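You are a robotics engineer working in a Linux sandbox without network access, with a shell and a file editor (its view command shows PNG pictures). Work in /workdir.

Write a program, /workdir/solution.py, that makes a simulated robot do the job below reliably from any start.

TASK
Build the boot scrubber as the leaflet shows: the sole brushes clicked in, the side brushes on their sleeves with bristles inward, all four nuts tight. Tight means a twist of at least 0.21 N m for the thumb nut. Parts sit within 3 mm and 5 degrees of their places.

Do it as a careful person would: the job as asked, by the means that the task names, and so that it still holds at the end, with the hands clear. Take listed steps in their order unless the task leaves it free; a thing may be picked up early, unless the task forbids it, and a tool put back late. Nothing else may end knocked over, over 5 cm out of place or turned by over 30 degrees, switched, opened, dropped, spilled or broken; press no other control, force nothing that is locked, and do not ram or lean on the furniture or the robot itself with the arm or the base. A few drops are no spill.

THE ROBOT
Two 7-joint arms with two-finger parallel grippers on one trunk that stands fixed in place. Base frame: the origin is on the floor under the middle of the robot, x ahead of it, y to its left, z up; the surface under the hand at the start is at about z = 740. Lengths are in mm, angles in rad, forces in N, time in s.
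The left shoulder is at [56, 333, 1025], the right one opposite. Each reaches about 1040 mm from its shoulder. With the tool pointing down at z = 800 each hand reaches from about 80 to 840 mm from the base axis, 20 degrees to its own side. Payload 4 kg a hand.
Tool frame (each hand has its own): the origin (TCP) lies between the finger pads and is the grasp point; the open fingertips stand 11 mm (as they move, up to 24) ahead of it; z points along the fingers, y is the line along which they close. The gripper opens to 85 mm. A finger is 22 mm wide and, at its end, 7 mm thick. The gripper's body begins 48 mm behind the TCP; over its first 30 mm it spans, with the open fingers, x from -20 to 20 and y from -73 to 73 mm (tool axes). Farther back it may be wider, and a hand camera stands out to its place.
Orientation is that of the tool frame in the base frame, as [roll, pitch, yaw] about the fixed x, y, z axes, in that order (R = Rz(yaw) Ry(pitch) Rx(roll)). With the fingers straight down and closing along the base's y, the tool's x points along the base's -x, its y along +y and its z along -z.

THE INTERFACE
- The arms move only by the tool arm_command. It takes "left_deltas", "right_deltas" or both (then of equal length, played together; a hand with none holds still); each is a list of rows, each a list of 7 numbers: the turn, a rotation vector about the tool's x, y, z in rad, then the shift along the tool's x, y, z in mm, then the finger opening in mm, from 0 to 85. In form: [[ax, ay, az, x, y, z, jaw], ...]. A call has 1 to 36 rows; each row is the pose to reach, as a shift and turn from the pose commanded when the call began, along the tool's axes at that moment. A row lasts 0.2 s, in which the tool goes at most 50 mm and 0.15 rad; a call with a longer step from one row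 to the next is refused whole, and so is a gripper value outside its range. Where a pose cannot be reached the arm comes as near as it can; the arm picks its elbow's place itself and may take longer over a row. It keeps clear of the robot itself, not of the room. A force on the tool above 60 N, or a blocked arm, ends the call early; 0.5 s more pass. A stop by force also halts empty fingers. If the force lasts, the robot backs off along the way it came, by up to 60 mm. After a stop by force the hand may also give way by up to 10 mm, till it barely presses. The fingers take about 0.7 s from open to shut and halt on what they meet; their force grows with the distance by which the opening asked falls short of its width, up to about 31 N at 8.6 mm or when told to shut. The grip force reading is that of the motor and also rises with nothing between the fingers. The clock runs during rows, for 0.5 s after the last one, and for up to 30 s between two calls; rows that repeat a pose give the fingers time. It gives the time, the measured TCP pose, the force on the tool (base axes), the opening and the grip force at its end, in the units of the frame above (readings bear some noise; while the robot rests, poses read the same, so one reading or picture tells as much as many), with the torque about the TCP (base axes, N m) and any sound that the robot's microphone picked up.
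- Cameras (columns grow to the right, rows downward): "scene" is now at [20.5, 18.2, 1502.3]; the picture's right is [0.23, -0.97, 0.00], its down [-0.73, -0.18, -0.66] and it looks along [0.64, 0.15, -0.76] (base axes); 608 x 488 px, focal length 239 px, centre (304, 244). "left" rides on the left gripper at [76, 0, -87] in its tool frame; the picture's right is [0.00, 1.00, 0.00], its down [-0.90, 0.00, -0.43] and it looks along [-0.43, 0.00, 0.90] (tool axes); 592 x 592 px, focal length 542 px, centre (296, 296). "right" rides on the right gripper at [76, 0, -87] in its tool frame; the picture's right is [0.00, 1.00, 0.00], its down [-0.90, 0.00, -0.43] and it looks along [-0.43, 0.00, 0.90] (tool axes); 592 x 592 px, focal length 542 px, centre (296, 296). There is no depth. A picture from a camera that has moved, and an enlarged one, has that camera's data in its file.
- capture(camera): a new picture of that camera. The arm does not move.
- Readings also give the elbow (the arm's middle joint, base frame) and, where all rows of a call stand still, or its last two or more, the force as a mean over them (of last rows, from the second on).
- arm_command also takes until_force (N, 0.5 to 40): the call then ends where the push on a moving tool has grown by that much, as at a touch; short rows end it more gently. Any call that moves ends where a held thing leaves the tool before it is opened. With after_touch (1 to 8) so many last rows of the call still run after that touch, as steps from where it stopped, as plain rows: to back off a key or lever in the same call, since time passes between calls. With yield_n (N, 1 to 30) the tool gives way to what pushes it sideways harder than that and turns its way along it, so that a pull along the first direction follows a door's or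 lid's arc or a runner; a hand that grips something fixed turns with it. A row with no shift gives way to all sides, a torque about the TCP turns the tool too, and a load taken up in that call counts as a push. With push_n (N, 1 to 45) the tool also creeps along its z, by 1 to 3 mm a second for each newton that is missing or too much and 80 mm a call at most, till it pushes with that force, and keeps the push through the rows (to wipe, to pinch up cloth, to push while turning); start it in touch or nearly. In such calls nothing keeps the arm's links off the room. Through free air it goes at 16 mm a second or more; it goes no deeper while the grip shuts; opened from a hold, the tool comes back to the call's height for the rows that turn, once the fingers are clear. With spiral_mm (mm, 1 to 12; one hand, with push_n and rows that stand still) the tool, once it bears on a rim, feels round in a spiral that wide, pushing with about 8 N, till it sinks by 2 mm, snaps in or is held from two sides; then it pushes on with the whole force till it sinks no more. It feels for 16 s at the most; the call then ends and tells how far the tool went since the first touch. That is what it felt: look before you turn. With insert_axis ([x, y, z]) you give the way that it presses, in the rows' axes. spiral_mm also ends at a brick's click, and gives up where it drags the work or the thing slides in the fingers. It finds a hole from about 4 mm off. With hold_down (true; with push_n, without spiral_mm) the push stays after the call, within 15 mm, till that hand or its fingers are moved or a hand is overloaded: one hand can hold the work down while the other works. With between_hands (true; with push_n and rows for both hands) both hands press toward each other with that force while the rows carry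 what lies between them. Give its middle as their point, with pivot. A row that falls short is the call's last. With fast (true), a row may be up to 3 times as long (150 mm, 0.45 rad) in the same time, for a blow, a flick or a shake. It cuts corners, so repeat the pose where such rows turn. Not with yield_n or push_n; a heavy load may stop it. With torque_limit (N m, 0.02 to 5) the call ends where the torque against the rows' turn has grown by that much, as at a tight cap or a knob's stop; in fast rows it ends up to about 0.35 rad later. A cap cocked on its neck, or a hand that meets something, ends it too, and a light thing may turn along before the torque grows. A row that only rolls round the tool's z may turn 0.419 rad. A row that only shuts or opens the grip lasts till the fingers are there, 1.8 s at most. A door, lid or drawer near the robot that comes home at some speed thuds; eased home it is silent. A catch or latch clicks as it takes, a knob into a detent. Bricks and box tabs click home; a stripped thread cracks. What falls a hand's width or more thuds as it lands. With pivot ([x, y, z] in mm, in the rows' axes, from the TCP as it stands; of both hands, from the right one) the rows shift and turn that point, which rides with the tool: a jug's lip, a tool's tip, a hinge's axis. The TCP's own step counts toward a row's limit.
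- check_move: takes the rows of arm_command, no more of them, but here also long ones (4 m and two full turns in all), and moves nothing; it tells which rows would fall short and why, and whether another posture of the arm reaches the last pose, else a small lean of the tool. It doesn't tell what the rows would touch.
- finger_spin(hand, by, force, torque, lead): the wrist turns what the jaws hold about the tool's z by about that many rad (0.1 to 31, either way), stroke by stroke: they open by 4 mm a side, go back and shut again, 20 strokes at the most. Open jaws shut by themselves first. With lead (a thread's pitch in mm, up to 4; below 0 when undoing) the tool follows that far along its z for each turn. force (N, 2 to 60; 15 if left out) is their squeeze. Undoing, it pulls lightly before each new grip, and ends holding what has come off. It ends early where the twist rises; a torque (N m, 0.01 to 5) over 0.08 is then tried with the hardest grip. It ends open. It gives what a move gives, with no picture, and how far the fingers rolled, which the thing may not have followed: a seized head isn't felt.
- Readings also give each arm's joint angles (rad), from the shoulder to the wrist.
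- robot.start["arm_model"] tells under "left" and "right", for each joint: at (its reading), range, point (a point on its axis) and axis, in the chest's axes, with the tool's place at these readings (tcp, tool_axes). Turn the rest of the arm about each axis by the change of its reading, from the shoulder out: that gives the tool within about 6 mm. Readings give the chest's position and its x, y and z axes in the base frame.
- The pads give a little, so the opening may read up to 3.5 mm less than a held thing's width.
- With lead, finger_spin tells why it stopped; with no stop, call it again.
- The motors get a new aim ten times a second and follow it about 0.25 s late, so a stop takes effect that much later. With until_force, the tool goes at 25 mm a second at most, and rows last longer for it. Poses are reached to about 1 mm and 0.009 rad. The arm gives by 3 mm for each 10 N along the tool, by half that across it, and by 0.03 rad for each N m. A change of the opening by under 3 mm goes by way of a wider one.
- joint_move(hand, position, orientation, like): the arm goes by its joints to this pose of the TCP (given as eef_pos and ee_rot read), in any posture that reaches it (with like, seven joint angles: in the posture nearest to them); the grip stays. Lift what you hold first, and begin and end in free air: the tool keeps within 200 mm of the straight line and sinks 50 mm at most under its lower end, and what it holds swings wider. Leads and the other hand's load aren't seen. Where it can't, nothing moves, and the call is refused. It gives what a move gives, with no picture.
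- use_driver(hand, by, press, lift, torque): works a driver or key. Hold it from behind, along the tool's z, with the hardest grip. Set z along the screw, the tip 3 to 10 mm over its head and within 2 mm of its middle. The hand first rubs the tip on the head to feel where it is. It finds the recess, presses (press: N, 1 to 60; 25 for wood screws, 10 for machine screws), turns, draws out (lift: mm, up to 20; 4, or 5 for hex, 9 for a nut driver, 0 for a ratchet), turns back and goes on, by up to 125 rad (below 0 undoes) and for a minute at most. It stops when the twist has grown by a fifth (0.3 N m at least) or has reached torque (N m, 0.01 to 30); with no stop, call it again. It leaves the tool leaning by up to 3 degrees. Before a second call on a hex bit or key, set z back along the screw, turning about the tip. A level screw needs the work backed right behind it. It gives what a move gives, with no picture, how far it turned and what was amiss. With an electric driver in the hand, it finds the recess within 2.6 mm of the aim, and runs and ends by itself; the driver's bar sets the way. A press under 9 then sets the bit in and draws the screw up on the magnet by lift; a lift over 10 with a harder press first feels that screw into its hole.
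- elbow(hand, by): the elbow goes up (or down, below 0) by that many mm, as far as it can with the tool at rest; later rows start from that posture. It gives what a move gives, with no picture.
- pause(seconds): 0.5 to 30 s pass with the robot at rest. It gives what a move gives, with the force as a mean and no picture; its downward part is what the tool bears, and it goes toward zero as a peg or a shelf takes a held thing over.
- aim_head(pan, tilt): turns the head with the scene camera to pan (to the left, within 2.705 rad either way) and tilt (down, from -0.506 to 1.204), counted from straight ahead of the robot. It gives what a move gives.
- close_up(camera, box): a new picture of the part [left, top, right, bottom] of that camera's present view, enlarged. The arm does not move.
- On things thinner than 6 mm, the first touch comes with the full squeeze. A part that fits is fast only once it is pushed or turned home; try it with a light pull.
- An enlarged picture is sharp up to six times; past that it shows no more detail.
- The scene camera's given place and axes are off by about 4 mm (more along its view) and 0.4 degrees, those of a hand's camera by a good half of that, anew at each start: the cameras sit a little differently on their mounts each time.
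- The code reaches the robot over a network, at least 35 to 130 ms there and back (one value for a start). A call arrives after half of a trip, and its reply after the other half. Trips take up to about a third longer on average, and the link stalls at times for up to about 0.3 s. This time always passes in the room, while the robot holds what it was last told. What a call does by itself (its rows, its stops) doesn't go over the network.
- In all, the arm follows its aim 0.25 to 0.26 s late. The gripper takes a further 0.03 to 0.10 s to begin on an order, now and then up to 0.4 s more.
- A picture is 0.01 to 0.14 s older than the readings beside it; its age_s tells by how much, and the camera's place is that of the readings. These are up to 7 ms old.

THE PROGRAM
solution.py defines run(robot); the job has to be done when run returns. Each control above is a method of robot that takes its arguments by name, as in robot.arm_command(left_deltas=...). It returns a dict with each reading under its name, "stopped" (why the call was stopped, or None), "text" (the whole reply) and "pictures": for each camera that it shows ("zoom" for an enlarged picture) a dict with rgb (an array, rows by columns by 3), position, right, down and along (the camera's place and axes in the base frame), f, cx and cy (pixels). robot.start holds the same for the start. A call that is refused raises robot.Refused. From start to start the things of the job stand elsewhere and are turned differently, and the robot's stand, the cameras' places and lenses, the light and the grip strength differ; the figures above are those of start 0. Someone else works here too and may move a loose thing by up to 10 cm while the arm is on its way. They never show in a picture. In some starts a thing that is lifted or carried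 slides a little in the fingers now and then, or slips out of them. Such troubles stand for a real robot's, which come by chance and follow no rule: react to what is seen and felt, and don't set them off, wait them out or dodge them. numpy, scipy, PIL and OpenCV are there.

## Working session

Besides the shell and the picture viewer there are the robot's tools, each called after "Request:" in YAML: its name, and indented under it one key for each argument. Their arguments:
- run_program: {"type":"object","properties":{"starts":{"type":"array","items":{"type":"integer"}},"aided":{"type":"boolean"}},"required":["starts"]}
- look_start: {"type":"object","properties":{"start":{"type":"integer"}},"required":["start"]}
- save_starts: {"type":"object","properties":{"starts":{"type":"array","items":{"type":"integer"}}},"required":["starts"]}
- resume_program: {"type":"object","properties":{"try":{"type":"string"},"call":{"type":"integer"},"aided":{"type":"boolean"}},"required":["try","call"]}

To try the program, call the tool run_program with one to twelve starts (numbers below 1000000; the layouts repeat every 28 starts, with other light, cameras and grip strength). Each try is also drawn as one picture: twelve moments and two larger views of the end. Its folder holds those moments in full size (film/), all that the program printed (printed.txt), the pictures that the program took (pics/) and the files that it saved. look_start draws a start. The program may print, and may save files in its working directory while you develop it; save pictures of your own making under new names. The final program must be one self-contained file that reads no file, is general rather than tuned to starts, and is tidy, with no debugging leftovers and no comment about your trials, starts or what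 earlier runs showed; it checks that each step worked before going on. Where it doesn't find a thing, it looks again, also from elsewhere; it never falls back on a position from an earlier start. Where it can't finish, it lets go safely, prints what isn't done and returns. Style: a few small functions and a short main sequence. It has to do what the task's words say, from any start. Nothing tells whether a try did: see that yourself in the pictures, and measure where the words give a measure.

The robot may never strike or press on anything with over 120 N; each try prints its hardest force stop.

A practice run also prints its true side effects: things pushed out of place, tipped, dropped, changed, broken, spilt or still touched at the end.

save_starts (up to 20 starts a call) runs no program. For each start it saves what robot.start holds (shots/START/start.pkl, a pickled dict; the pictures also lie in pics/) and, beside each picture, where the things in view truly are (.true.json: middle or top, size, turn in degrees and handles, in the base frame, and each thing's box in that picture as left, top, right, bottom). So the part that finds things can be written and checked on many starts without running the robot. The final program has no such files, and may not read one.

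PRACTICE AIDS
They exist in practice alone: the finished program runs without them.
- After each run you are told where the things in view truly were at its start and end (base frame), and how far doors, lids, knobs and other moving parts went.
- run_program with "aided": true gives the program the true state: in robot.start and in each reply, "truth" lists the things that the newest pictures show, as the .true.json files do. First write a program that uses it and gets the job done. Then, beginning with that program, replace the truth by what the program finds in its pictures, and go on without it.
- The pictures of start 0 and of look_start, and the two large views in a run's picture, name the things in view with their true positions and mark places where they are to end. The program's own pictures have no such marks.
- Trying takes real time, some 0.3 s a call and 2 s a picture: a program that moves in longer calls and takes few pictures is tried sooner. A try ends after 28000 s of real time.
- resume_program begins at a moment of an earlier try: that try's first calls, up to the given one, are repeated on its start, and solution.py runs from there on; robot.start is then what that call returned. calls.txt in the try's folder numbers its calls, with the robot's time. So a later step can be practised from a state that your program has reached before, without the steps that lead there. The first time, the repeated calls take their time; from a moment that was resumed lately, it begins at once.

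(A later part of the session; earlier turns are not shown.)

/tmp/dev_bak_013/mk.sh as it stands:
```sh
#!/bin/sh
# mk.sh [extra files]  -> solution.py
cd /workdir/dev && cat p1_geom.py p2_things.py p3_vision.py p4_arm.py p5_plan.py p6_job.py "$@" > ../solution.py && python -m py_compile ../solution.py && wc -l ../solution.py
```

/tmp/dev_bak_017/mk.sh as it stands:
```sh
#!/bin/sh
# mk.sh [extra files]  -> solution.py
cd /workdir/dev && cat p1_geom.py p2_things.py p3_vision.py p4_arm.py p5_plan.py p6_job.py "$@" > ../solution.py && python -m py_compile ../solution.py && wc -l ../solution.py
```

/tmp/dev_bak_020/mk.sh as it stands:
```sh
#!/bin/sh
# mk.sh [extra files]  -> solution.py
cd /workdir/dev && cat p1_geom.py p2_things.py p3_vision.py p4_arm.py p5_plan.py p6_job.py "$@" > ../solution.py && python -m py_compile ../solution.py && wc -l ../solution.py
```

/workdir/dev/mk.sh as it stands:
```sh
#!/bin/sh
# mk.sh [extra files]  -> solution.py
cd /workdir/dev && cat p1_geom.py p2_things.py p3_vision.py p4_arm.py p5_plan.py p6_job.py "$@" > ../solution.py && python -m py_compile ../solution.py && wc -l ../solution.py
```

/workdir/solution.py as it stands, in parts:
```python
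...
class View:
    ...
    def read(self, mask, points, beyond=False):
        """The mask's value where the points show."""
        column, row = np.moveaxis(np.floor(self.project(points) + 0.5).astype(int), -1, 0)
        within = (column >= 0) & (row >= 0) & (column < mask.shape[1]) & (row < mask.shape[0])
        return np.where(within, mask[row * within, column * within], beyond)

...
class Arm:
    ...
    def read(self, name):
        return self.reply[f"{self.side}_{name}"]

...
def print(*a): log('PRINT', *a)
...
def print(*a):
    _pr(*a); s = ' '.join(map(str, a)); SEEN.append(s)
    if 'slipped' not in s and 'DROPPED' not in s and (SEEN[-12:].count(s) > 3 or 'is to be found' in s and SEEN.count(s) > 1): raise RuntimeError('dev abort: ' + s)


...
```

```bash
cd /workdir; cat dev/p4_arm.py dev/p5_plan.py
```

```text
# ---------------------------------------------------------------- arms

def hand_boxes(opening):
    """Corners of boxes round half of the hand (y > 0), in the tool's frame: finger, knuckle, body, cameras."""
    tip, y = fingertip(opening), opening / 2
    return np.array([[(-11, y, tip - 6), (11, y + 7, tip)], [(-11, y, tip - 37), (11, y + 13, tip - 6)],
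                     [(-20, y, tip - 48), (20, y + 28, tip - 37)], [(-20, 14, -48), (20, y + 28, tip - 48)],
                     [(-20, 0, -78), (20, 73, -48)], [(-46, 0, -350), (46, 46, -78)],
                     [(37, 0, -112), (80, 17, -84)], [(30, 0, -190), (86, 46, -145)]])


def hand_solids(opening):
    return [np.array(list(product(*corners.T))) * [1, side, 1] for corners in hand_boxes(opening) for side in (1, -1)]


def clearance(tool, opening, points):
    """How near the hand comes to the points (30 at most)."""
    local = (points - tool[:3, 3]) @ tool[:3, :3]
    local[:, 1] = abs(local[:, 1])
    local = local[(abs(local[:, 0] - 20) < 96) & (local[:, 1] < 103) & (local[:, 2] < 55), None]
    low, high = hand_boxes(opening).transpose(1, 0, 2)
    return np.linalg.norm(local - local.clip(low, high), axis=2).min(initial=30)


def backed(tool, back=130):
    """The tool drawn back along its fingers, by default to where its camera looks at what it is to grip."""
    return tool @ frame((0, 0, -back))


def room_on_way(tool, opening, points):
    """The hand's least clearance as it comes in along its fingers."""
    return min(clearance(backed(tool, back), opening, points) for back in range(0, 131 if tool[2, 2] > -0.999 else 1, 26))


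class Arm:
    def __init__(self, job, side):
        self.job, self.robot, self.side = job, job.robot, side
        self.sign = 1 if side == "left" else -1
        self.shoulder = np.array([60, 330 * self.sign, 1025])
        self.reply = self.robot.start
        self.mount = np.linalg.inv(self.pose) @ camera_pose(self.reply["pictures"][side])
        self.jaw, self.parked, self.calibrated = 85, False, False
        self.held, self.hold = None, None    # the Thing is posed in the tool's frame
        self.heard = ""

    def read(self, name):
        return self.reply[f"{self.side}_{name}"]

    @property
    def pose(self):
        return frame(self.read("eef_pos"), Rotation.from_euler("xyz", self.read("ee_rot")).as_rotvec())

    def call(self, control, **arguments):
        """Returns why the call was stopped, or None."""
        try:
            self.reply = getattr(self.robot, control)(**arguments)
        except self.robot.Refused as refusal:
            raise Trouble(f"{control} was refused: {refusal}") from refusal
        self.heard += "".join(line for line in self.reply["text"].splitlines() if line.startswith("heard"))
        if self.held:
            self.job.last_handled = self.pose[:3, 3]
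            if self.read("width") < 8 or "left the tool" in self.reply["text"]:
                name, self.held = self.held.kind.name, None
                raise Trouble(f"a {name} slipped from the fingers")
        return self.reply["stopped"]

    def play(self, rows, **options):
        self.parked = False
        rows = [[*map(float, row), float(self.jaw)] for row in rows]
        return self.call("arm_command", **{f"{self.side}_deltas": rows}, **options)

    def grip(self, opening):
        self.jaw, self.held = opening, None
        self.play([np.zeros(6)])

    def seize(self, kind, hold):
        self.grip(0)
        if not hold.width - 3.5 < self.read("width") < hold.opening - 7:
            raise Trouble(f"the fingers missed a {kind.name}")

    def posture(self, pose):
        """Shoulder-to-wrist distance, the arm's bearing, and the wrist's bend and roll with the elbow up."""
        to_wrist = apply(pose, (0, 0, -HAND)) - self.shoulder
        span, along = np.linalg.norm(to_wrist), unit(to_wrist)
        run = np.clip((UPPER_ARM ** 2 - FOREARM ** 2 + span ** 2) / (2 * span), 0, UPPER_ARM)
        elbow = run * along + np.sqrt(UPPER_ARM ** 2 - run ** 2) * unit([0, 0, 1] - along[2] * along)
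        forearm = unit(to_wrist - elbow) @ pose[:3, :3]
        return span, np.arctan2(along[1], along[0]), np.arccos(forearm[2]), np.arctan2(-forearm[1], forearm[0])

    def strain(self, pose):
        """A cost of the pose for this arm, infinite beyond its reach and near the trunk or the other shoulder."""
        span, _, bend, roll = self.posture(pose)
        x, y, _ = apply(pose, (0, 0, -HAND)) - self.shoulder * [1, -1, 1]
        if 280 < span < 724 and 0.2 < bend < 1.95 and abs(roll) < 2.8 and x > 90 and np.hypot(x, y) > 290:
            return max(span - 680, 0) / 40 + 10 * max(0.45 - bend, 0) + span / 2000 + (roll / 2.8) ** 4 + abs(roll) / 20
        return np.inf

    def facing(self, point):
        """The heading that leaves the last joint in the middle of its range."""
        return np.arctan2(*(point - self.shoulder)[1::-1]) + PI

    def line(self, target, step):
        """Poses along a straight line to the target, turning the way that the last joint allows."""
        start = self.pose
        (heading0, lean0), (heading1, lean1) = heading_and_lean(start), heading_and_lean(target)
        _, bearing, _, roll = self.posture(target)
        expected = bearing - self.posture(start)[1] - roll + self.sign * self.read("joint angles")[6]
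        turn = wrap(heading1 - heading0)
        if abs(turn) > 0.3 or distance(start, target) > 100:
            turn = expected + wrap(turn - expected)
        shift = target[:3, 3] - start[:3, 3]
        count = int(max(np.linalg.norm(shift) / step, np.hypot(turn, np.linalg.norm(lean1 - lean0)) / 0.13)) + 1
        return [tool_pose(start[:3, 3] + t * shift, heading0 + t * turn, lean0 + t * (lean1 - lean0))
                for t in np.arange(1, count + 1) / count]

    def follow(self, poses, **options):
        """Returns why the move was stopped, or None."""
        base = self.pose
        for first in range(0, len(poses), 36):
            deltas = [np.linalg.inv(base) @ pose for pose in poses[first:first + 36]]
            if self.play([[*cv2.Rodrigues(d[:3, :3])[0].ravel(), *d[:3, 3]] for d in deltas], **options):
                return self.reply["stopped"]
            base = base @ deltas[-1]
        return None

    def feel(self, target, speed, force, **options):
        """Moves at so many mm a second till it meets something; tells whether it did."""
        return bool(self.follow(self.line(target, speed / 5), until_force=force, **options))

    def move(self, target, step=40.0, adjust=lambda pose: pose, **options):
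        stopped = self.follow([adjust(pose) for pose in self.line(target, step)], **options)
        self.call("pause", seconds=0.5)
        if stopped or distance(self.pose, adjust(target)) > 20:
            raise Trouble(f"the {self.side} hand was held up on its way")

    def reach(self, target, slack=0.6):
        """Goes the last stretch slowly, ready to stop at a touch, and corrects what is left."""
        if distance(self.pose, target) > 10:
            self.move(target, 5, until_force=8)
        for _ in range(4):
            if np.linalg.norm((self.pose - target)[:3, 3] * [1, 1, 0.4]) > slack:
                self.move(target, 15)

    def lifted(self, pose):
        """The pose, raised where need be till the hand and its load pass over all that is on the table."""
        points = np.vstack([*hand_solids(self.jaw), *(self.held.solids if self.held else [])])
        return raised(pose, max(self.job.headroom - apply(pose, points)[:, 2].min(), 0))

    def rise(self):
        if distance(self.pose, self.lifted(self.pose)) > 3:
            self.move(self.lifted(self.pose), 20)

    def handy(self, pose):
        """The pose with the fingers hung straight under the wrist, drawn in to where the hand can turn freely."""
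        out = (apply(pose, (0, 0, -HAND)) - self.shoulder)[:2]
        x, y = self.shoulder[:2] + unit(out) * np.clip(np.linalg.norm(out), 330, 640)
        return tool_pose((min(x, self.job.fence), y, pose[2, 3]), heading_and_lean(pose)[0])

    def travel(self, target):
        """Goes over the things on the table, by way of handy poses if the straight way won't do."""
        self.rise()
        way = [self.lifted(pose) for pose in [self.pose, *self.line(target, 40)]]
        if any(pose[0, 3] > self.job.fence + 5 or self.strain(pose) == np.inf for pose in way):
            for pose in (self.pose, target):
                self.move(self.handy(pose), adjust=self.lifted)
        self.move(target, adjust=self.lifted)

    def park(self):
        """Out of the scene camera's view and the other arm's way, with the elbow up."""
        home = tool_pose((400, 640 * self.sign, 1000), PI + 0.74 * self.sign)
        if self.parked:
            return
        self.call("pause", seconds=0.5)
        here = self.pose
        try:
            self.travel(tool_pose((min(here[0, 3], 480), here[1, 3], max(here[2, 3], 980)), heading_and_lean(here)[0]))
            self.travel(home)
        except Trouble:
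            self.rise()
        if abs(np.array(self.read("joint angles")) - HOME_JOINTS).max() > 0.6:
            self.call("joint_move", hand=self.side, position=home[:3, 3].tolist(), like=HOME_JOINTS,
                      orientation=Rotation.from_matrix(home[:3, :3]).as_euler("xyz").tolist())
        self.parked = True

    def look(self):
        view = View(self.robot.capture(camera=self.side)["pictures"][self.side], self.pose @ self.mount)
        view.shade(view.hidden, [apply(self.pose, grown(solid, 0.7)) for solid in hand_solids(self.read("width"))[:8]])
        view.colours["dark"] &= view.hidden == 0
        return view

    def viewpoint(self, point, heading, far, aside=0.0, pitch=0.0):
        """The pose nearest to the wishes from which the hand's camera has the point in view, or None."""
        found, obstacles = [], self.job.obstacles()
        for turn, tilt, roll in product((0, -0.4, 0.4, -0.9, 0.9), np.arange(0, 1, 0.22), (0, -0.25, 0.25, -0.5, 0.5)):
            tool = tool_pose((0, 0, 0), heading + turn, (roll, tilt))
            tool[:3, 3] = point - apply(tool @ self.mount, (aside, -0.15 * far, far))
            if tool[2, 3] > self.job.headroom + 20 and self.strain(tool) < 1.6:
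                found.append((abs(turn) + abs(tilt - pitch) + 1.5 * abs(roll), tool))
        found.sort(key=lambda entry: entry[0])
        return next((tool for _, tool in found if clearance(tool, 85, obstacles) > 25), None)


# ---------------------------------------------------------------- the table and what is on it

class Job:
    def __init__(self, robot):
        self.robot = robot
        self.arms = [Arm(self, "left"), Arm(self, "right")]
        self.head_correction = np.eye(4)
        self.plate, self.extent, self.clutter, self.surveyed = None, None, None, False
        self.fixtures, self.loose, self.refuted = [], [], []
        self.filled, self.tight = [], []
        self.last_handled, self.doubt, self.dice = None, 0, np.random.default_rng(0)

    def clock(self):
        return self.robot.pause(seconds=0.5)["clock"]

    def whim(self, count=None):
        """An addition to a cost, so that a choice which led to trouble isn't made over and over."""
        return self.doubt * self.dice.random(count)

    def at(self, place, height=0.0):
        return Thing(place.kind, raised(self.plate.pose @ place.pose, height))

    def open_places(self, kind=None):
        return [place for place in PLACES if place not in self.filled and kind in (None, place.kind)]

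    @property
    def built(self):
        """The plate, with what is on it counted as hiding its outline."""
        return Thing(replace(PLATE, bristles=[solid for place in self.filled for solid in place.solids]), self.plate.pose)

    @property
    def things(self):
        return [self.plate, *self.fixtures, *self.loose, *map(self.at, self.filled)]

    @property
    def headroom(self):
        """The height over which a hand passes the posts and all parts."""
        return max([TABLE + 119] + [thing.solids[0][:, 2].max() for thing in self.loose]) + 15

    @property
    def fence(self):
        """The x up to which a hand may turn freely in front of the leaflet."""
        tall = [thing.cloud[thing.cloud[:, 2] > TABLE + 124, 0].min() for thing in self.fixtures if thing.kind is LEAFLET]
        return min(tall, default=np.inf) - 110

    def obstacles(self, *but):
        return np.vstack([thing.cloud for thing in self.things if thing not in but])

    def over_plate(self, thing):
        return (abs(apply(np.linalg.inv(self.plate.pose), thing.middle)) < PLATE.body.max(0))[:2].all()

    def use(self, arm):
        for other in self.arms:
            if other is not arm:
                other.park()
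        return arm


def find_plate(job):
    """Finds the plate with the scene camera, and returns that view."""
    for pan in (0, 0.25, -0.25):
        job.robot.aim_head(pan=pan, tilt=0.95)
        view = table_view(job.robot, job.head_correction)
        for plate in detect(view, job.built.kind if job.plate else PLATE, WORK_AREA, 1, rise=3 if job.plate else 10):
            turned = job.plate and plate.pose[:2, 0] @ job.plate.pose[:2, 0] < 0
            job.plate = Thing(PLATE, raised(plate.pose @ HALF_TURN[bool(turned)], TABLE - plate.pose[2, 3]))
            return view
    raise Trouble("the plate is not to be seen")


def survey(job):
    """Parks the arms and finds everything anew with the scene camera."""
    for arm in job.arms:
        arm.park()
    view, by_hand = find_plate(job), all(arm.calibrated for arm in job.arms)
    if by_hand:
        measure_plate(job)
    job.plate.pose, correction = calibrate([view], job.built, 0.001 if by_hand else 20, 4)
    job.head_correction, view.pose = job.head_correction @ correction, view.pose @ correction
    job.fixtures = [thing for kind in (LEAFLET, BOARD) for thing in detect(view, kind, WORK_AREA, 1, rise=0.1)
                    or [old for old in job.fixtures if old.kind is kind]]
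    job.loose = []
    find_parts(job, view)
    if job.extent is None:
        job.extent = table_extent(view, job.obstacles())
    grid = np.mgrid[job.extent[0, 0]:job.extent[1, 0]:8, job.extent[0, 1]:job.extent[1, 1]:8, TABLE:TABLE + 1].reshape(3, -1).T
    known = view.shade(np.zeros_like(view.hidden), [grown(thing.cloud, 12) for thing in job.things])
    job.clutter = grid[view.read(known | view.colours["pale"], grid) == 0]
    job.surveyed = True


def find_parts(job, view):
    """Adds the parts that lie on the table, but not those drawn on the leaflet. Only sleeves stand on the board."""
    view.shade(view.hidden, [apply(thing.pose, LEAFLET.bulk[0]) for thing in job.fixtures if thing.kind is LEAFLET]
               + [thing.solids[0] for thing in (job.plate, *map(job.at, job.filled))])
    for kind in (SLEEVE, SIDE, SOLE, NUT):
        missing = len(job.open_places(kind))
        refuted = [thing for thing in job.refuted if thing.kind is kind]
        found = detect(view, kind, WORK_AREA, missing + len(refuted), rise=0.1) if missing else []
        found = [thing for thing in found if all(thing.gap(other) > 12 for other in refuted)][:missing]
        view.shade(view.hidden, [solid for thing in found + job.fixtures for solid in thing.solids])
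        job.loose += found


def views_of(job, arm, point, wishes):
    """Pictures of a point, each wished as a turn of the hand, a distance, a shift aside and a pitch."""
    views = []
    for turn, far, aside, pitch in wishes:
        tool = arm.viewpoint(point, arm.facing(point) + turn, far, aside, pitch)
        if tool is not None:
            job.use(arm).travel(tool)
            views.append(arm.look())
    return views


def search(job, kind):
    """Looks the table over with the hand cameras, from where a part was last handled, till one of this kind turns up."""
    low, high = job.extent + [[70, 130], [-200, -130]]
    spots = [np.array([x, y, TABLE]) for y in np.linspace(low[1], high[1], 5) for x in np.linspace(low[0], high[0], 2)]
    first = job.plate.middle if job.last_handled is None else np.r_[job.last_handled[:2], TABLE]
    alike = [thing for thing in job.things if thing.kind.colour == kind.colour or thing.kind is LEAFLET]
    for spot in sorted([first, job.plate.middle, *spots], key=lambda spot: np.linalg.norm(spot - first)):
        views = views_of(job, job.arms[int(spot[1] < 0)], spot, [(turn, 400, 0, 0.1) for turn in (-2.2, -0.8, 0.8, 2.2)])
        for view in views:
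            view.shade(view.hidden, [solid for thing in alike for solid in thing.solids[:1 + (thing.kind is SIDE)]])
        if views and (stray := detect_stray(views, kind, spot, job.things)):
            return job.loose.append(stray)
    raise Trouble(f"no {kind.name} is to be found")


def plate_views(job, arm, wishes):
    views = views_of(job, arm, job.plate.middle, wishes)
    if len(views) < len(wishes) * 0.6:
        raise Trouble(f"the {arm.side} hand can't get a view of the plate")
    return views


def calibrate_hand(job, arm):
    views = plate_views(job, arm, [(-2.2, 400, 70, 0), (-1.4, 300, -50, 0.4), (-0.4, 420, -90, 0),
                                   (0.4, 300, 50, 0.2), (1.4, 400, 90, 0.5), (2.2, 310, -50, 0)])
    job.plate.pose, correction = calibrate(views, job.plate, 10, 2)
    arm.mount, arm.calibrated = arm.mount @ correction, True


def measure_plate(job):
    """Measures where the plate is, and notes parts that have slid from the fingers into their places."""
    views = plate_views(job, job.arms[int(job.plate.middle[1] < 0)], [(-1.2, 380, 0, 0.2), (1.2, 380, 0, 0.2)])
    pose, support = refine(views, job.built, reach=15)
    if support < 0.5:
        raise Trouble("the plate is not where it was")
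    job.plate.pose = pose
    for place in [place for first in job.open_places()[:1] for place in job.open_places(first.kind)]:
        if any(seated(job, place, view) for view in views) and (place.kind is not SOLE or press_home(job, place)):
            job.filled.append(place)


def seated(job, place, view):
    """The part in that place as the picture shows it, or None. A nut may be anywhere on its thread."""
    play = NUT.let_go / 2 * (place.kind is NUT)
    expected, view = job.at(place, play), copy(view)
    view.hidden = view.shade(view.hidden.copy(), [apply(job.plate.pose, cylinder(12, 57, 119, x, y))
                                                  for x, y in POSTS if place.kind is SLEEVE])
    pose, support = refine([view], expected, reach=3, rise=2 + play)
    there = support > 0.6 and (abs(pose - expected.pose)[:3, 3] < [4, 4, 7 + play]).all()
    return Thing(place.kind, pose) if there else None


def plate_unmoved(job, view):
    """Tells whether the picture shows the plate where it was. One picture corrects its pose only in part."""
    pose, support = refine([view], job.built, reach=3)
    unmoved = support > 0.5 and abs(apply(pose, PLATE.body) - job.plate.solids[0]).max() < 2.5
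    job.plate.pose[:2, 3] += unmoved * (pose - job.plate.pose)[:2, 3] / 5
    return unmoved


# ---------------------------------------------------------------- planning

@dataclass
class Grip:
    cost: float
    arm: Arm
    hold: Hold
    twin: np.ndarray

    def tool(self, thing):
        return thing.pose @ self.twin @ self.hold.tool


def best_grip(arm, thing, hold, obstacles, picking, least_room=3.0):
    """The cheapest turn in which the arm can take up (or put down) the thing in this hold, or None."""
    reachable, own = [], thing.cloud
    for twin in thing.kind.twins:
        tool = thing.pose @ twin @ hold.tool
        if tool[2, 2] < -0.5 and abs(tool[2, 1]) < (0.62 if picking else 0.72):
            poses = [tool, raised(tool, TABLE + 134 - own[:, 2].min()), backed(tool)][:2 + picking]
            reachable.append((max(map(arm.strain, poses)) + 4 * abs(tool[2, 1]), twin, tool))
    best = None
    for strain, twin, tool in sorted(reachable, key=lambda entry: entry[0]):
        if strain == np.inf or best and best.cost < strain + 0.1:
            break
        lowest = apply(tool, np.vstack(hand_solids(hold.opening)))[:, 2].min()
        if lowest > max(own[:, 2].min() - 15, TABLE + 1.5) and clearance(tool, hold.opening, own) > 1:
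            room = (room_on_way if picking else clearance)(tool, hold.opening, obstacles)
            cost = strain + 8 / max(room, 1) - 8 / 30 + arm.job.whim()
            if room > least_room and not (best and best.cost < cost):
                best = Grip(cost, arm, hold, twin)
    return best


def direct_plan(job, thing, place, obstacles):
    """The cheapest (cost, grip to take up, grip to put down) with the fingers straight down, or None."""
    best = None
    for hold, arm in product([hold for hold in thing.kind.holds if hold.plain], job.arms):
        if thing.pose[2, 2] < 0.9999 or best and best[0] < hold.cost + 0.8:
            break
        pick = best_grip(arm, thing, hold, obstacles, True)
        put = pick and best_grip(arm, job.at(place, place.kind.let_go), hold, obstacles, False)
        if put and (not best or hold.cost + pick.cost + put.cost < best[0]):
            best = (hold.cost + pick.cost + put.cost, pick, put)
    return best


def free_spots(job, thing, rest, obstacles):
    """Poses on the table with room for the thing to rest so; first the roomy and handy ones, far from the edges."""
    (low, high), near, found = job.extent, KDTree(np.vstack([obstacles, job.clutter])[:, :2]), []
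    grid = np.mgrid[low[0]:min(high[0], job.fence + 30, 740):25, low[1]:high[1]:25].reshape(2, -1).T
    for turn in thing.kind.turns(rest, PI / 6):
        points = grid[:, None] + apply(turn, thing.kind.footprint)[:, :2]
        room = near.query(points, distance_upper_bound=80)[0].min(1).clip(1, 80) * ((points > low) & (points < high)).all(axis=(1, 2))
        cost = 300 / (room + 1) + np.hypot(grid[:, 0] - 560, grid[:, 1] - thing.middle[1] / 2) / 200 + job.whim(len(grid))
        cost += (140 - np.c_[grid - low, high - grid].min(1)).clip(0) / 30
        found += [(cost[k], flat(*grid[k], TABLE) @ turn) for k in np.flatnonzero(room > 24)]
    return [Thing(thing.kind, pose) for _, pose in sorted(found, key=lambda entry: entry[0])[:400]]


def find_spot(job, thing, picks, obstacles, places=(), keep_free=()):
    """The best (pick, spot, grip there) to put a thing down so that it can go on from there, or None.

    picks(holds) gives the grips to choose from. From its first rest it must get to one of the places, if any are given.
    """
    kind = thing.kind
    for rank, rest in enumerate(kind.rests):
        holds_here = kind.holds_for(rank)
        better = kind.holds_for(min(rank - 1, 1)) if rank else [hold for hold in holds_here if hold.plain]
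        onward = list(product([hold for hold in holds_here if hold in better][:8], job.arms))
        grips = picks(holds_here)
        for pick, spot in product(grips, free_spots(job, thing, rest, np.vstack([obstacles, *keep_free])) if grips else ()):
            put = best_grip(pick.arm, spot, pick.hold, obstacles, False)
            if put and any(best_grip(arm, spot, hold, obstacles, True) for hold, arm in onward):
                if rank or not places or any(direct_plan(job, spot, place, obstacles) for place in places):
                    return pick, spot, put
    return None


def relay_plan(job, thing, **wishes):
    """A grip that takes the thing up in any hold, a better spot for it and the grip there, or None."""
    def picks(holds_here):
        grips = (best_grip(arm, thing, hold, obstacles, True, 1.5) for hold, arm in product(holds_here, job.arms))
        return sorted(islice(filter(None, grips), 8), key=lambda grip: grip.cost + grip.hold.cost)

    obstacles = job.obstacles(thing)
    return find_spot(job, thing, picks, obstacles, **wishes)


def plate_strain(job, pose):
    """The cost of the open place that is hardest to reach, were the plate there."""
    def strain(place):
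        over = raised(pose @ place.pose @ place.kind.holds[0].tool, 134 - place.pose[2, 3])[:3, 3]
        return min(arm.strain(tool_pose(over, arm.facing(over))) for arm in job.arms)

    return max(strain(place) for place in PLACES if place not in (job.tight if place.kind is NUT else job.filled))


def pull_plan(job):
    """The best shift that brings the plate within reach, and the parts that are in its way."""
    def in_way(thing):
        gaps = [(abs(apply(np.linalg.inv(flat(*share * shift) @ job.plate.pose), thing.cloud))[:, :2] - PLATE.body.max(0)[:2]).max(1).min()
                for share in np.linspace(0, 1, 5)]
        return min(gaps) < min(gaps[0] - 1, 14)

    plans = []
    for shift in np.mgrid[-240:1:16, -240:241:16, :1].reshape(3, -1).T:
        end = Thing(PLATE, flat(*shift) @ job.plate.pose)
        strain, outline = plate_strain(job, end.pose), end.solids[0][:, :2]
        if strain < np.inf and ((outline > job.extent[0]) & (outline < job.extent[1])).all() and not any(map(in_way, job.fixtures)):
            things = list(filter(in_way, job.loose))
            plans.append((np.linalg.norm(shift) / 60 + strain + len(things), flat(*shift), things))
    if not plans:
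        raise Trouble("the plate can't be brought within reach")
    return min(plans, key=lambda plan: plan[0])[1:]
```

```bash
cd /workdir; cat dev/p6_job.py; cat dev/log.py; cat dev/sum.sh
```

```text
# ---------------------------------------------------------------- handling

def sight(job, thing, view):
    """Finds the thing in a hand camera's picture; tells whether it is about where it was taken to be."""
    found = detect(view, thing.kind, (thing.middle[:2] - 40, thing.middle[:2] + 40), 2, rise=1.5, expected=[thing.pose])
    seen = next((one for one in found if min(job.loose, key=one.gap) is thing), None)
    if seen is None:
        raise Trouble(f"a {thing.kind.name} is not where it was")
    if thing.kind is NUT and abs(seen.pose[2, 2]) > 0.9:
        seen.pose = true_side_up(view, seen)
    gap, thing.pose = min(((abs(apply(seen.pose @ twin, thing.kind.body) - thing.solids[0]).max(), seen.pose @ twin)
                           for twin in thing.kind.twins), key=lambda entry: entry[0])
    return gap < 16


def close_in(job, thing, grip):
    """Brings the open fingers round the thing. False if it turned out to lie so that the plan must be made anew."""
    arm = job.use(grip.arm)
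    arm.jaw, job.last_handled = grip.hold.opening, thing.middle
    arm.travel(backed(grip.tool(thing)))
    arm.reach(backed(grip.tool(thing)), 5)
    first = arm.look()
    if not sight(job, thing, first) or room_on_way(grip.tool(thing), arm.jaw, job.obstacles(thing)) < 0.5:
        return False
    arm.reach(backed(grip.tool(thing), 50), 5)
    pose, support = refine([first, arm.look()], thing, reach=3, rise=3)
    if support < 0.5:
        raise Trouble(f"a {thing.kind.name} is not where it was")
    thing.pose = pose
    for back in (42, 0):
        arm.reach(backed(grip.tool(thing), back), 1.2)
    return True


def take(job, thing, grip):
    """Takes the thing up; tells whether it did. If that leads to trouble, the thing is in doubt from then on."""
    arm, kind = grip.arm, thing.kind
    job.refuted.append(thing)
    there = close_in(job, thing, grip)
    if there:
        arm.seize(kind, grip.hold)
    job.refuted.remove(thing)
    if not there:
        return False
    job.loose.remove(thing)
    arm.held, arm.hold = Thing(kind, np.linalg.inv(grip.hold.tool)), grip.hold
    if job.over_plate(thing) and arm.feel(arm.lifted(arm.pose), 25, 10, yield_n=3):
        arm.grip(grip.hold.opening)
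        raise Trouble(f"a {kind.name} is caught on the scrubber")
    arm.rise()
    return True


def check_hold(arm):
    """Measures how the thing sits in the fingers."""
    def place(numbers, _):
        return arm.pose @ frame(numbers[:3], numbers[3:]) @ arm.held.pose

    view, spread = arm.look(), np.array([1, 0.2, 1, 0.003, 0.015, 0.003]) / 3
    tried = [fit_outline([view], arm.held.kind, place, spread * reach, reach) for reach in (3, 14)]
    numbers, support = tried[int(tried[1][1] > tried[0][1] + 0.04)]
    if support < 0.5 or abs(arm.read("width") - arm.hold.width) > 3:
        raise Trouble(f"a {arm.held.kind.name} has shifted too far in the fingers")
    arm.held.pose = frame(numbers[:3], numbers[3:]) @ arm.held.pose


def let_go(arm):
    arm.grip(arm.hold.opening)
    arm.rise()


def set_down(job, spot, grip):
    arm, tool = grip.arm, grip.tool(spot)
    arm.travel(tool)
    if not arm.feel(raised(tool, 6), 25, 6):
        arm.feel(raised(tool, -12), 6, 3)
    job.loose.append(spot)
    let_go(arm)


def relay(job, thing, **wishes):
    """Moves a thing to a better spot; tells whether there was one."""
    plan = relay_plan(job, thing, **wishes)
    if plan and take(job, thing, plan[0]):
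        set_down(job, *plan[1:])
    return bool(plan)


def insert(job, place, grip):
    """Brings the held part down on its place. It is let go only once it is there."""
    arm, kind = grip.arm, place.kind

    def tool(height):
        return job.at(place, height).pose @ grip.twin @ np.linalg.inv(arm.held.pose)

    def height():
        return (arm.pose @ arm.held.pose)[2, 3] - job.at(place).pose[2, 3]

    def lower(to, speed, force):
        return height() > to + 1 and arm.feel(raised(arm.pose, to - height()), speed, force, yield_n=2)

    arm.heard = ""
    for _ in range(3):
        arm.travel(tool(0))
        check_hold(arm)
        arm.reach(tool(kind.entry + 4), 0.8)
        for _ in range(2):
            if not (lower(max(kind.entry - 10, kind.let_go), 6, 7) or lower(kind.let_go + 5, 25, 9) or lower(-8, 6, 6)):
                raise Trouble(f"a {kind.name} found nothing to rest on")
            for feeling_round in (False, True):
                if feeling_round:
                    arm.play([np.zeros(6)] * 3, push_n=10 if kind is SOLE else 6, spiral_mm=4)
                if "snap" in arm.heard if kind is SOLE else height() < kind.let_go + 2.5:
                    return let_go(arm)
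    raise Trouble(f"a {kind.name} would not go into its place")


def confirm(job, place, arm):
    """Looks that a part sits in its place, and returns it."""
    tool = arm.viewpoint(job.at(place).middle, heading_and_lean(arm.pose)[0], 250)
    if tool is not None:
        arm.travel(tool)
    view = arm.look()
    part = seated(job, place, view)
    if part is None:
        raise Trouble(f"a {place.kind.name} is not in its place")
    if place not in job.filled:
        job.filled.append(place)
    if not plate_unmoved(job, view):
        measure_plate(job)
    return part


def cheapest(grips):
    return min(filter(None, grips), key=lambda grip: grip.cost + grip.hold.cost, default=None)


def press_home(job, place):
    """Presses on a sole brush that has fallen into its frame; tells whether it then sits as low as it should."""
    sole = job.at(place)
    grip = cheapest(best_grip(arm, sole, SOLE.holds[0], job.obstacles(), False) for arm in job.arms)
    if grip is None:
        return False
    arm = job.use(grip.arm)
    tool = grip.tool(sole)
    tool[2, 3] = sole.cloud[:, 2].max() + fingertip(4)
    arm.jaw = 4
    arm.travel(tool)
    pressed = not arm.feel(raised(tool, 8), 25, 6) and arm.feel(raised(tool, -10), 5, 10)
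    home = pressed and arm.pose[2, 3] < tool[2, 3] + 1.5
    arm.rise()
    return home


def bring_plate_near(job):
    """One step toward having the plate within reach: clears its way, or draws it by its middle frame."""
    shift, in_way = pull_plan(job)
    if in_way:
        swept = [job.plate.cloud + share * shift[:3, 3] for share in (0.5, 1, 1.2)]
        if not any(relay(job, thing, keep_free=swept) for thing in in_way):
            raise Trouble("the plate's way can't be cleared")
        return
    handle = job.at(PLACES[1]) if PLACES[1] in job.filled else Thing(FRAME, job.plate.pose)
    posts = np.vstack([apply(job.plate.pose, filled(post)) for post in PLATE.bulk[1:]])
    obstacles = np.vstack([posts, *[thing.cloud for thing in job.loose + job.fixtures]])
    grips = [best_grip(arm, handle, hold, obstacles, True) for hold, arm in product(handle.kind.holds[:9], job.arms)]
    grip = cheapest(grip for grip in grips if grip and grip.arm.strain(shift @ grip.tool(handle)) < np.inf)
    if grip is None:
        raise Trouble("no hand can draw the plate")
    arm, tool = job.use(grip.arm), grip.tool(handle)
    arm.jaw, job.surveyed = grip.hold.opening, False
    arm.travel(backed(tool))
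    if not plate_unmoved(job, arm.look()) and not job.doubt:
        raise Trouble("the plate is not where it was")
    arm.reach(tool)
    arm.seize(handle.kind, grip.hold)
    arm.feel(shift @ arm.pose, 25, 30)
    arm.grip(grip.hold.opening)
    arm.rise()


def advance(job, kind):
    """One step toward fitting a part of this kind. One that lies on the plate or stands on end comes first."""
    places = job.open_places(kind)
    things = [thing for thing in job.loose if thing.kind is kind]
    if len(things) < len(places):
        return search(job, kind)
    urgent = [thing for thing in things if job.over_plate(thing) or thing.cloud[:, 2].max() > TABLE + 100]
    if not urgent and plate_strain(job, job.plate.pose) == np.inf:
        return bring_plate_near(job)
    things = urgent or things
    plans = [(plan, thing, place) for thing, place in product(things, places)
             if (plan := direct_plan(job, thing, place, job.obstacles(thing)))]
    if plans:
        (_, pick, put), thing, place = min(plans, key=lambda entry: entry[0][0])
        if take(job, thing, pick):
            insert(job, place, put)
            confirm(job, place, put.arm)
    elif not any(relay(job, thing, places=places) for thing in things):
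        neighbours = [other for other in job.loose if 0 < other.gap(things[0]) < 130]
        if not any(relay(job, other, keep_free=[grown(things[0].cloud, 40)]) for other in neighbours):
            raise Trouble(f"no hand can get at a {kind.name}")


def snug(arm, tool):
    """Slow strokes on a nut that is home; the pads skid less in them than in quick ones."""
    for _ in range(3):
        arm.move(tool)
        arm.seize(NUT, NUT.holds[0])
        arm.follow([arm.pose @ frame(turn=(0, 0, angle)) for angle in np.linspace(0, 1, 72)], torque_limit=2 * NUT_TORQUE)
        arm.grip(NUT.holds[0].opening)


def tighten(job, place):
    grip = cheapest(best_grip(arm, job.at(place, NUT.let_go), NUT.holds[0], job.obstacles(), False) for arm in job.arms)
    if grip is None:
        return bring_plate_near(job)
    arm = job.use(grip.arm)
    arm.jaw = grip.hold.opening
    nut, seat = confirm(job, place, arm), job.at(place)
    tool = raised(grip.tool(seat), np.clip(nut.middle[2] - seat.middle[2], 0, NUT.let_go - 1) + 1.5)
    job.use(arm).travel(tool)
    arm.reach(tool)
    while "stopped:" not in arm.reply["text"] and arm.pose[2, 3] > grip.tool(seat)[2, 3] - 2:
        arm.call("finger_spin", hand=arm.side, by=31, lead=THREAD_PITCH, torque=NUT_TORQUE)
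    twisted = "rose to the torque" in arm.reply["text"]
    if twisted:
        snug(arm, raised(grip.tool(seat), 1.5))
    arm.rise()
    if not twisted or confirm(job, place, arm).middle[2] > seat.middle[2] + 4.5:
        raise Trouble("a nut would not tighten")
    job.tight.append(place)


def recover(job):
    """Frees the hands and looks at the whole table anew."""
    for arm in job.arms:
        if arm.held:
            found = find_spot(job, Thing(arm.held.kind, arm.pose @ arm.held.pose),
                              lambda holds_here: [Grip(0, arm, arm.hold, None)] * (arm.hold in holds_here), job.obstacles())
            if not found:
                raise Trouble(f"there is no room to put a {arm.held.kind.name} down")
            set_down(job, *found[1:])
        elif arm.jaw == 0:
            arm.grip(min(arm.read("width") + 13, 85))
    survey(job)


def persist(job, finished, step, *arguments):
    """Repeats a step till its aim is reached, looking at the whole table anew after any trouble."""
    troubles, job.doubt, deadline = [], 0, job.clock() + PATIENCE
    while not finished():
        if job.clock() > deadline:
            raise Trouble("the job is not getting on")
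        try:
            step(job, *arguments) if job.surveyed else recover(job)
        except Trouble as trouble:
            print("trouble:", trouble)
            troubles.append(str(trouble))
            job.surveyed, job.doubt = False, min(troubles.count(str(trouble)), 4)


def leave(arm):
    """Lets down whatever the hand still holds, and takes the arm out of the way."""
    with suppress(Trouble):
        if arm.held:
            arm.feel(raised(arm.pose, TABLE - arm.pose[2, 3]), 25, 6)
            let_go(arm)
    with suppress(Trouble):
        arm.park()


def run(robot):
    job = Job(robot)
    try:
        for arm in job.arms:
            persist(job, lambda: arm.calibrated, calibrate_hand, arm)
        job.surveyed = False
        for count, place in enumerate(PLACES):
            persist(job, lambda: len(job.filled) > count, advance, place.kind)
        for place in PLACES[-4:]:
            persist(job, lambda: place in job.tight, tighten, place)
        print("The boot scrubber is built.")
    except Trouble:
        print("Not fitted:", [place.kind.name for place in job.open_places()], "- nuts not tight:", 4 - len(job.tight))
    for arm in job.arms:
        leave(arm)


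# ---- DEV HOOKS
import pickle, time, builtins, traceback, os
np.set_printoptions(precision=2, suppress=True, linewidth=200)
LOG = open('log.txt', 'w'); ST = dict(n=0, clock=0, depth=0, truth={})
def log(*a):
    LOG.write(f"{ST['clock']:7.1f} " + ' ' * ST['depth'] + ' '.join(str(x) for x in a) + '\n'); LOG.flush()
def pz(p):
    if p[2, 2] < -0.3:
        h, l = heading_and_lean(p); return f"{p[:3,3].round(1)} h{np.degrees(h):.1f} l{np.degrees(l).round(1)}"
    return f"{p[:3,3].round(2)} y{np.degrees(np.arctan2(-p[0,1],p[1,1])):.2f} t{np.degrees(np.arccos(min(1,p[2,2]))):.0f}"
def show(a):
    if isinstance(a, Thing): return f"<{a.kind.name} {pz(a.pose)}>"
    if isinstance(a, Grip): return f"<{a.arm.side} c{a.cost:.1f} hold {pz(a.hold.tool)}>"
    if isinstance(a, Arm): return a.side
    if isinstance(a, Kind): return a.name
    return ''
def traced(name):
    f = globals()[name]
    def g(*a, **k):
        log('>', name, *[s for s in map(show, a) if s]); ST['depth'] += 1; t = time.process_time()
        try: r = f(*a, **k)
        except Trouble as e:
            if not hasattr(e, 'logged'): log('!! TROUBLE', e); e.logged = 1
            raise
        finally: ST['depth'] -= 1
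        if name in ('survey', 'search'):
            j = a[0]; pk = lambda ts: [(t.kind.name, t.pose) for t in ts]
            pickle.dump(dict(plate=j.plate.pose, fixtures=pk(j.fixtures), loose=pk(j.loose), filled=[PLACES.index(p) for p in j.filled], extent=j.extent, clutter=j.clutter), open(f"job{ST['clock']:.0f}.pkl", 'wb'))
            odd = {(t['name'][:9], tuple(t['centre']), t['tilt']) for t in ST.get('lasttruth') or [] if t['name'] in ('sole brush', 'side brush', 'thumb nut', 'spacer sleeve') and t['tilt'] > 2}
            if odd: log('  truth odd', odd)
        if name == 'survey':
            for t in [a[0].plate] + a[0].fixtures + a[0].loose: log('   ', show(t))
            log('extent', a[0].extent.ravel(), 'filled', len(a[0].filled))
        if name in ('measure_plate', 'calibrate_hand'): log('    plate', pz(a[0].plate.pose))
        if name == 'check_hold': log('    held dev', (a[0].held.pose @ a[0].hold.tool)[:3, 3], np.degrees(cv2.Rodrigues((a[0].held.pose @ a[0].hold.tool)[:3, :3])[0].ravel()))
        return r
    globals()[name] = g
for _n in 'survey search calibrate_hand measure_plate plate_unmoved take check_hold set_down relay insert confirm bring_plate_near tighten press_home'.split():
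    if _n in globals(): traced(_n)
_vi = View.__init__
def _view(self, picture, pose):
    _vi(self, picture, pose); ST['n'] += 1; self.id = ST['n']
    cv2.imwrite(f'v{self.id:03d}.png', picture['rgb'][..., ::-1])
    pickle.dump(dict(pose=pose, f=picture['f'], cx=picture['cx'], cy=picture['cy'], tool=ST.get('tool'), width=ST.get('width'), truth=ST.get('lasttruth')), open(f'v{self.id:03d}.pkl', 'wb'))
View.__init__ = _view
_fo = fit_outline; FITS = []
def fit_outline(views, kind, place, spread, reach):
    n, sup = _fo(views, kind, place, spread, reach)
    FITS.append(dict(ids=[v.id for v in views], kind=kind.name, poses=[place(n, v) for v in views], cams=[v.pose for v in views], sup=sup, det=ST.get('det')))
    if not ST.get('det'): log('  fit', kind.name, [v.id for v in views], f'sup {sup:.2f}', np.array(n).round(3).tolist())
    return n, sup
_de = detect
def detect(view, kind, *a, **k):
    ST['det'] = 1; i = len(FITS); r = _de(view, kind, *a, **k); ST['det'] = 0
    log('  detect', kind.name, view.id, len(r), sorted([round(float(f['sup']), 2) for f in FITS[i:]])[::-1]); return r
_ds = detect_stray
def detect_stray(views, kind, *a, **k):
    pickle.dump(dict(spot=a[0], known=[(t.kind.name, t.pose) for t in a[1]], hidden=[v.hidden for v in views]), open(f'stray{views[0].id}.pkl', 'wb'))
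    ST['det'] = 1; i = len(FITS); t = time.process_time(); r = _ds(views, kind, *a, **k); ST['det'] = 0
    log('  stray', kind.name, [v.id for v in views], show(r), sorted([round(float(f['sup']), 2) for f in FITS[i:]])[::-1], f'{time.process_time()-t:.0f}s'); return r
class Spy:
    def __init__(s, r): s.r = r; s.start = r.start; s.Refused = r.Refused; s.k = 0
    def __getattr__(s, name):
        def f(**k):
            r = getattr(s.r, name)(**k); s.k += 1
            if r.get('clock') is not None: ST['clock'] = r['clock']; ST['last'] = r
            side = k.get('hand') or next((x[:-7] for x in k if x.endswith('_deltas')), None)
            if name == 'capture':
                ST['lasttruth'] = r.get('truth'); c = k['camera']; l = ST.get('last')
                if c != 'scene': ST['tool'] = frame(l[c + '_eef_pos'], Rotation.from_euler('xyz', l[c + '_ee_rot']).as_rotvec()); ST['width'] = l[c + '_width']
            extra = [l.replace('the force on the tool changed by as much as was asked','force').split('; the commanded')[0][:170] for l in r['text'].split('\n') if (l.startswith(('stop', 'heard', 'the ', 'fingers', 'strokes')) or 'short' in l) and not l.startswith('stops so far')]
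            if side:
                p = frame(r[side + '_eef_pos'], Rotation.from_euler('xyz', r[side + '_ee_rot']).as_rotvec())
                log(f'. #{s.k}', side[0], name[:5], len(k.get(side + '_deltas', [])), {a: b for a, b in k.items() if a in ('until_force', 'push_n')} or '', pz(p), 'F', r[side + '_contact_force'], 'w', r[side + '_width'], 'q', np.round(r[side + '_joint angles'], 1).tolist(), *extra)
            elif extra and name == 'pause': log('. pause', *extra)
            return r
        return f
_run = run
def print(*a): log('PRINT', *a)
def run(robot):
    try: _run(Spy(robot))
    except Exception: log(traceback.format_exc()); builtins.print(traceback.format_exc()[-600:])
    finally: pickle.dump(FITS, open('fits.pkl', 'wb')); log('cpu', time.process_time())
_pr = print; SEEN = []
def print(*a):
    _pr(*a); s = ' '.join(map(str, a)); SEEN.append(s)
    if 'slipped' not in s and 'DROPPED' not in s and (SEEN[-12:].count(s) > 3 or 'is to be found' in s and SEEN.count(s) > 1): raise RuntimeError('dev abort: ' + s)
#!/bin/sh
# sum.sh NNN : one block per start
for d in /workdir/runs/$1_start*; do echo "== $(basename $d) $(tail -1 $d/log.txt | cut -c1-20) ins $(grep -c '> insert' $d/log.txt) rel $(grep -c '> set_down' $d/log.txt) spiral $(grep -c push_n $d/log.txt) $(grep -o 'heard: [a-z]*' $d/log.txt | sort | uniq -c | tr -s ' \n' ' ')"; grep "PRINT\|Error\|File" $d/log.txt | sed 's/ *PRINT//; s/trouble: //' | cut -c1-110; done
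```

```bash
cd /workdir; dev/mk.sh; python -c "import solution; print('ok')"; cat dev/tcam.py; python -m pyflakes solution.py 2>&1 | head; python - <<'E'
import ast,re
src=open('solution.py').read()
t=ast.parse(src)
names={}
for n in ast.walk(t):
    if isinstance(n,(ast.FunctionDef,ast.ClassDef)): names[n.name]=n.lineno
    if isinstance(n,(ast.Import,ast.ImportFrom)):
        for a in n.names: names[a.asname or a.name]=n.lineno
for n in t.body:
    if isinstance(n,ast.Assign):
        for x in ast.walk(n.targets[0]):
            if isinstance(x,ast.Name): names[x.id]=n.lineno
for k,l in names.items():
    c=len(re.findall(r'\b'+k+r'\b',src))
    if c<2: print('unused',k,l)
print(max(map(len,src.splitlines())), sum(len(l)>130 for l in src.splitlines()))
E
```

```text
1305 ../solution.py
ok
"""tcam.py run...: the first two surveys with a made-up error of the scene camera"""
import sys,glob,time; runs=sys.argv[2:]; K=float(sys.argv[1]); sys.argv=['x']
exec(open('/workdir/dev/ov.py').read().split("if __name__")[0]); exec(open('/workdir/dev/p5_plan.py').read())
KN={'sole brush':SOLE,'spacer sleeve':SLEEVE,'side brush':SIDE,'thumb nut':NUT}
MID={SOLE:(0,0,22.5),SLEEVE:(0,0,25),SIDE:(0,0,22),NUT:(0,0,8)}
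rng=np.random.default_rng(int(K*10)+len(runs))
class R:
    def aim_head(s,**k): pass
for run in runs:
    v=getview(run,2); T=[t for t in v.d['truth'] if t['name']=='scrubber plate'][0]; TT=[t for t in v.d['truth'] if t['name'] in KN]
    err=rng.normal(size=6)*[4,4,8,.007,.007,.007]*K*(not run.endswith('69')); p0=v.pose@frame(err[:3],err[3:])
    def table_view(robot,c): v.pose=p0@c; v.hidden[:]=0; return v
    def measure_plate(job): job.plate.pose=flat(*T['centre'][:2],TABLE,np.radians(T['yaw']))
    job=Job.__new__(Job); job.robot=R(); job.head_correction=np.eye(4); job.plate=job.extent=None; job.fixtures=[]; job.refuted=[]; job.filled=[]
    out=[]
    for cal in (False,True):
        class A:
            calibrated=cal
            def park(s): pass
        job.arms=[A()]
        try: survey(job)
        except Trouble as e: out.append(str(e)); break
        E=[min(np.linalg.norm(apply(th.pose,MID[th.kind])-t['centre']) for t in TT if KN[t['name']] is th.kind) for th in job.loose]
        out.append(f"plate {np.linalg.norm(job.plate.pose[:2,3]-T['centre'][:2]):.0f} n{len(job.fixtures)},{len(job.loose)} e{np.median(E):.0f}/{max(E):.0f}")
    print(run,err[:3].round(),np.degrees(err[3:]).round(1),out,flush=True)
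python3.13: No module named pyflakes
unused __post_init__ 134
139 5
```

```bash
cd /workdir; time python dev/tcam.py 1 025_start100 025_start105 2>&1 | tail -30
```

```text
025_start100 [-0.  4.  6.] [ 0.3  0.6 -0.5] ['plate 16 n2,13 e14/28', 'plate 0 n2,13 e2/5']
025_start105 [-3. -5. -1.] [ 0.4 -0.   0.2] ['plate 17 n2,13 e15/17', 'plate 0 n2,13 e3/4']
real	1m8.813s
user	1m7.544s
sys	0m1.363s
```

```bash
cd /workdir; rm -rf /tmp/dev_bak_026; cp -r dev /tmp/dev_bak_026; cp solution.py /tmp/solution_026.py
```

```text
(no output)
```

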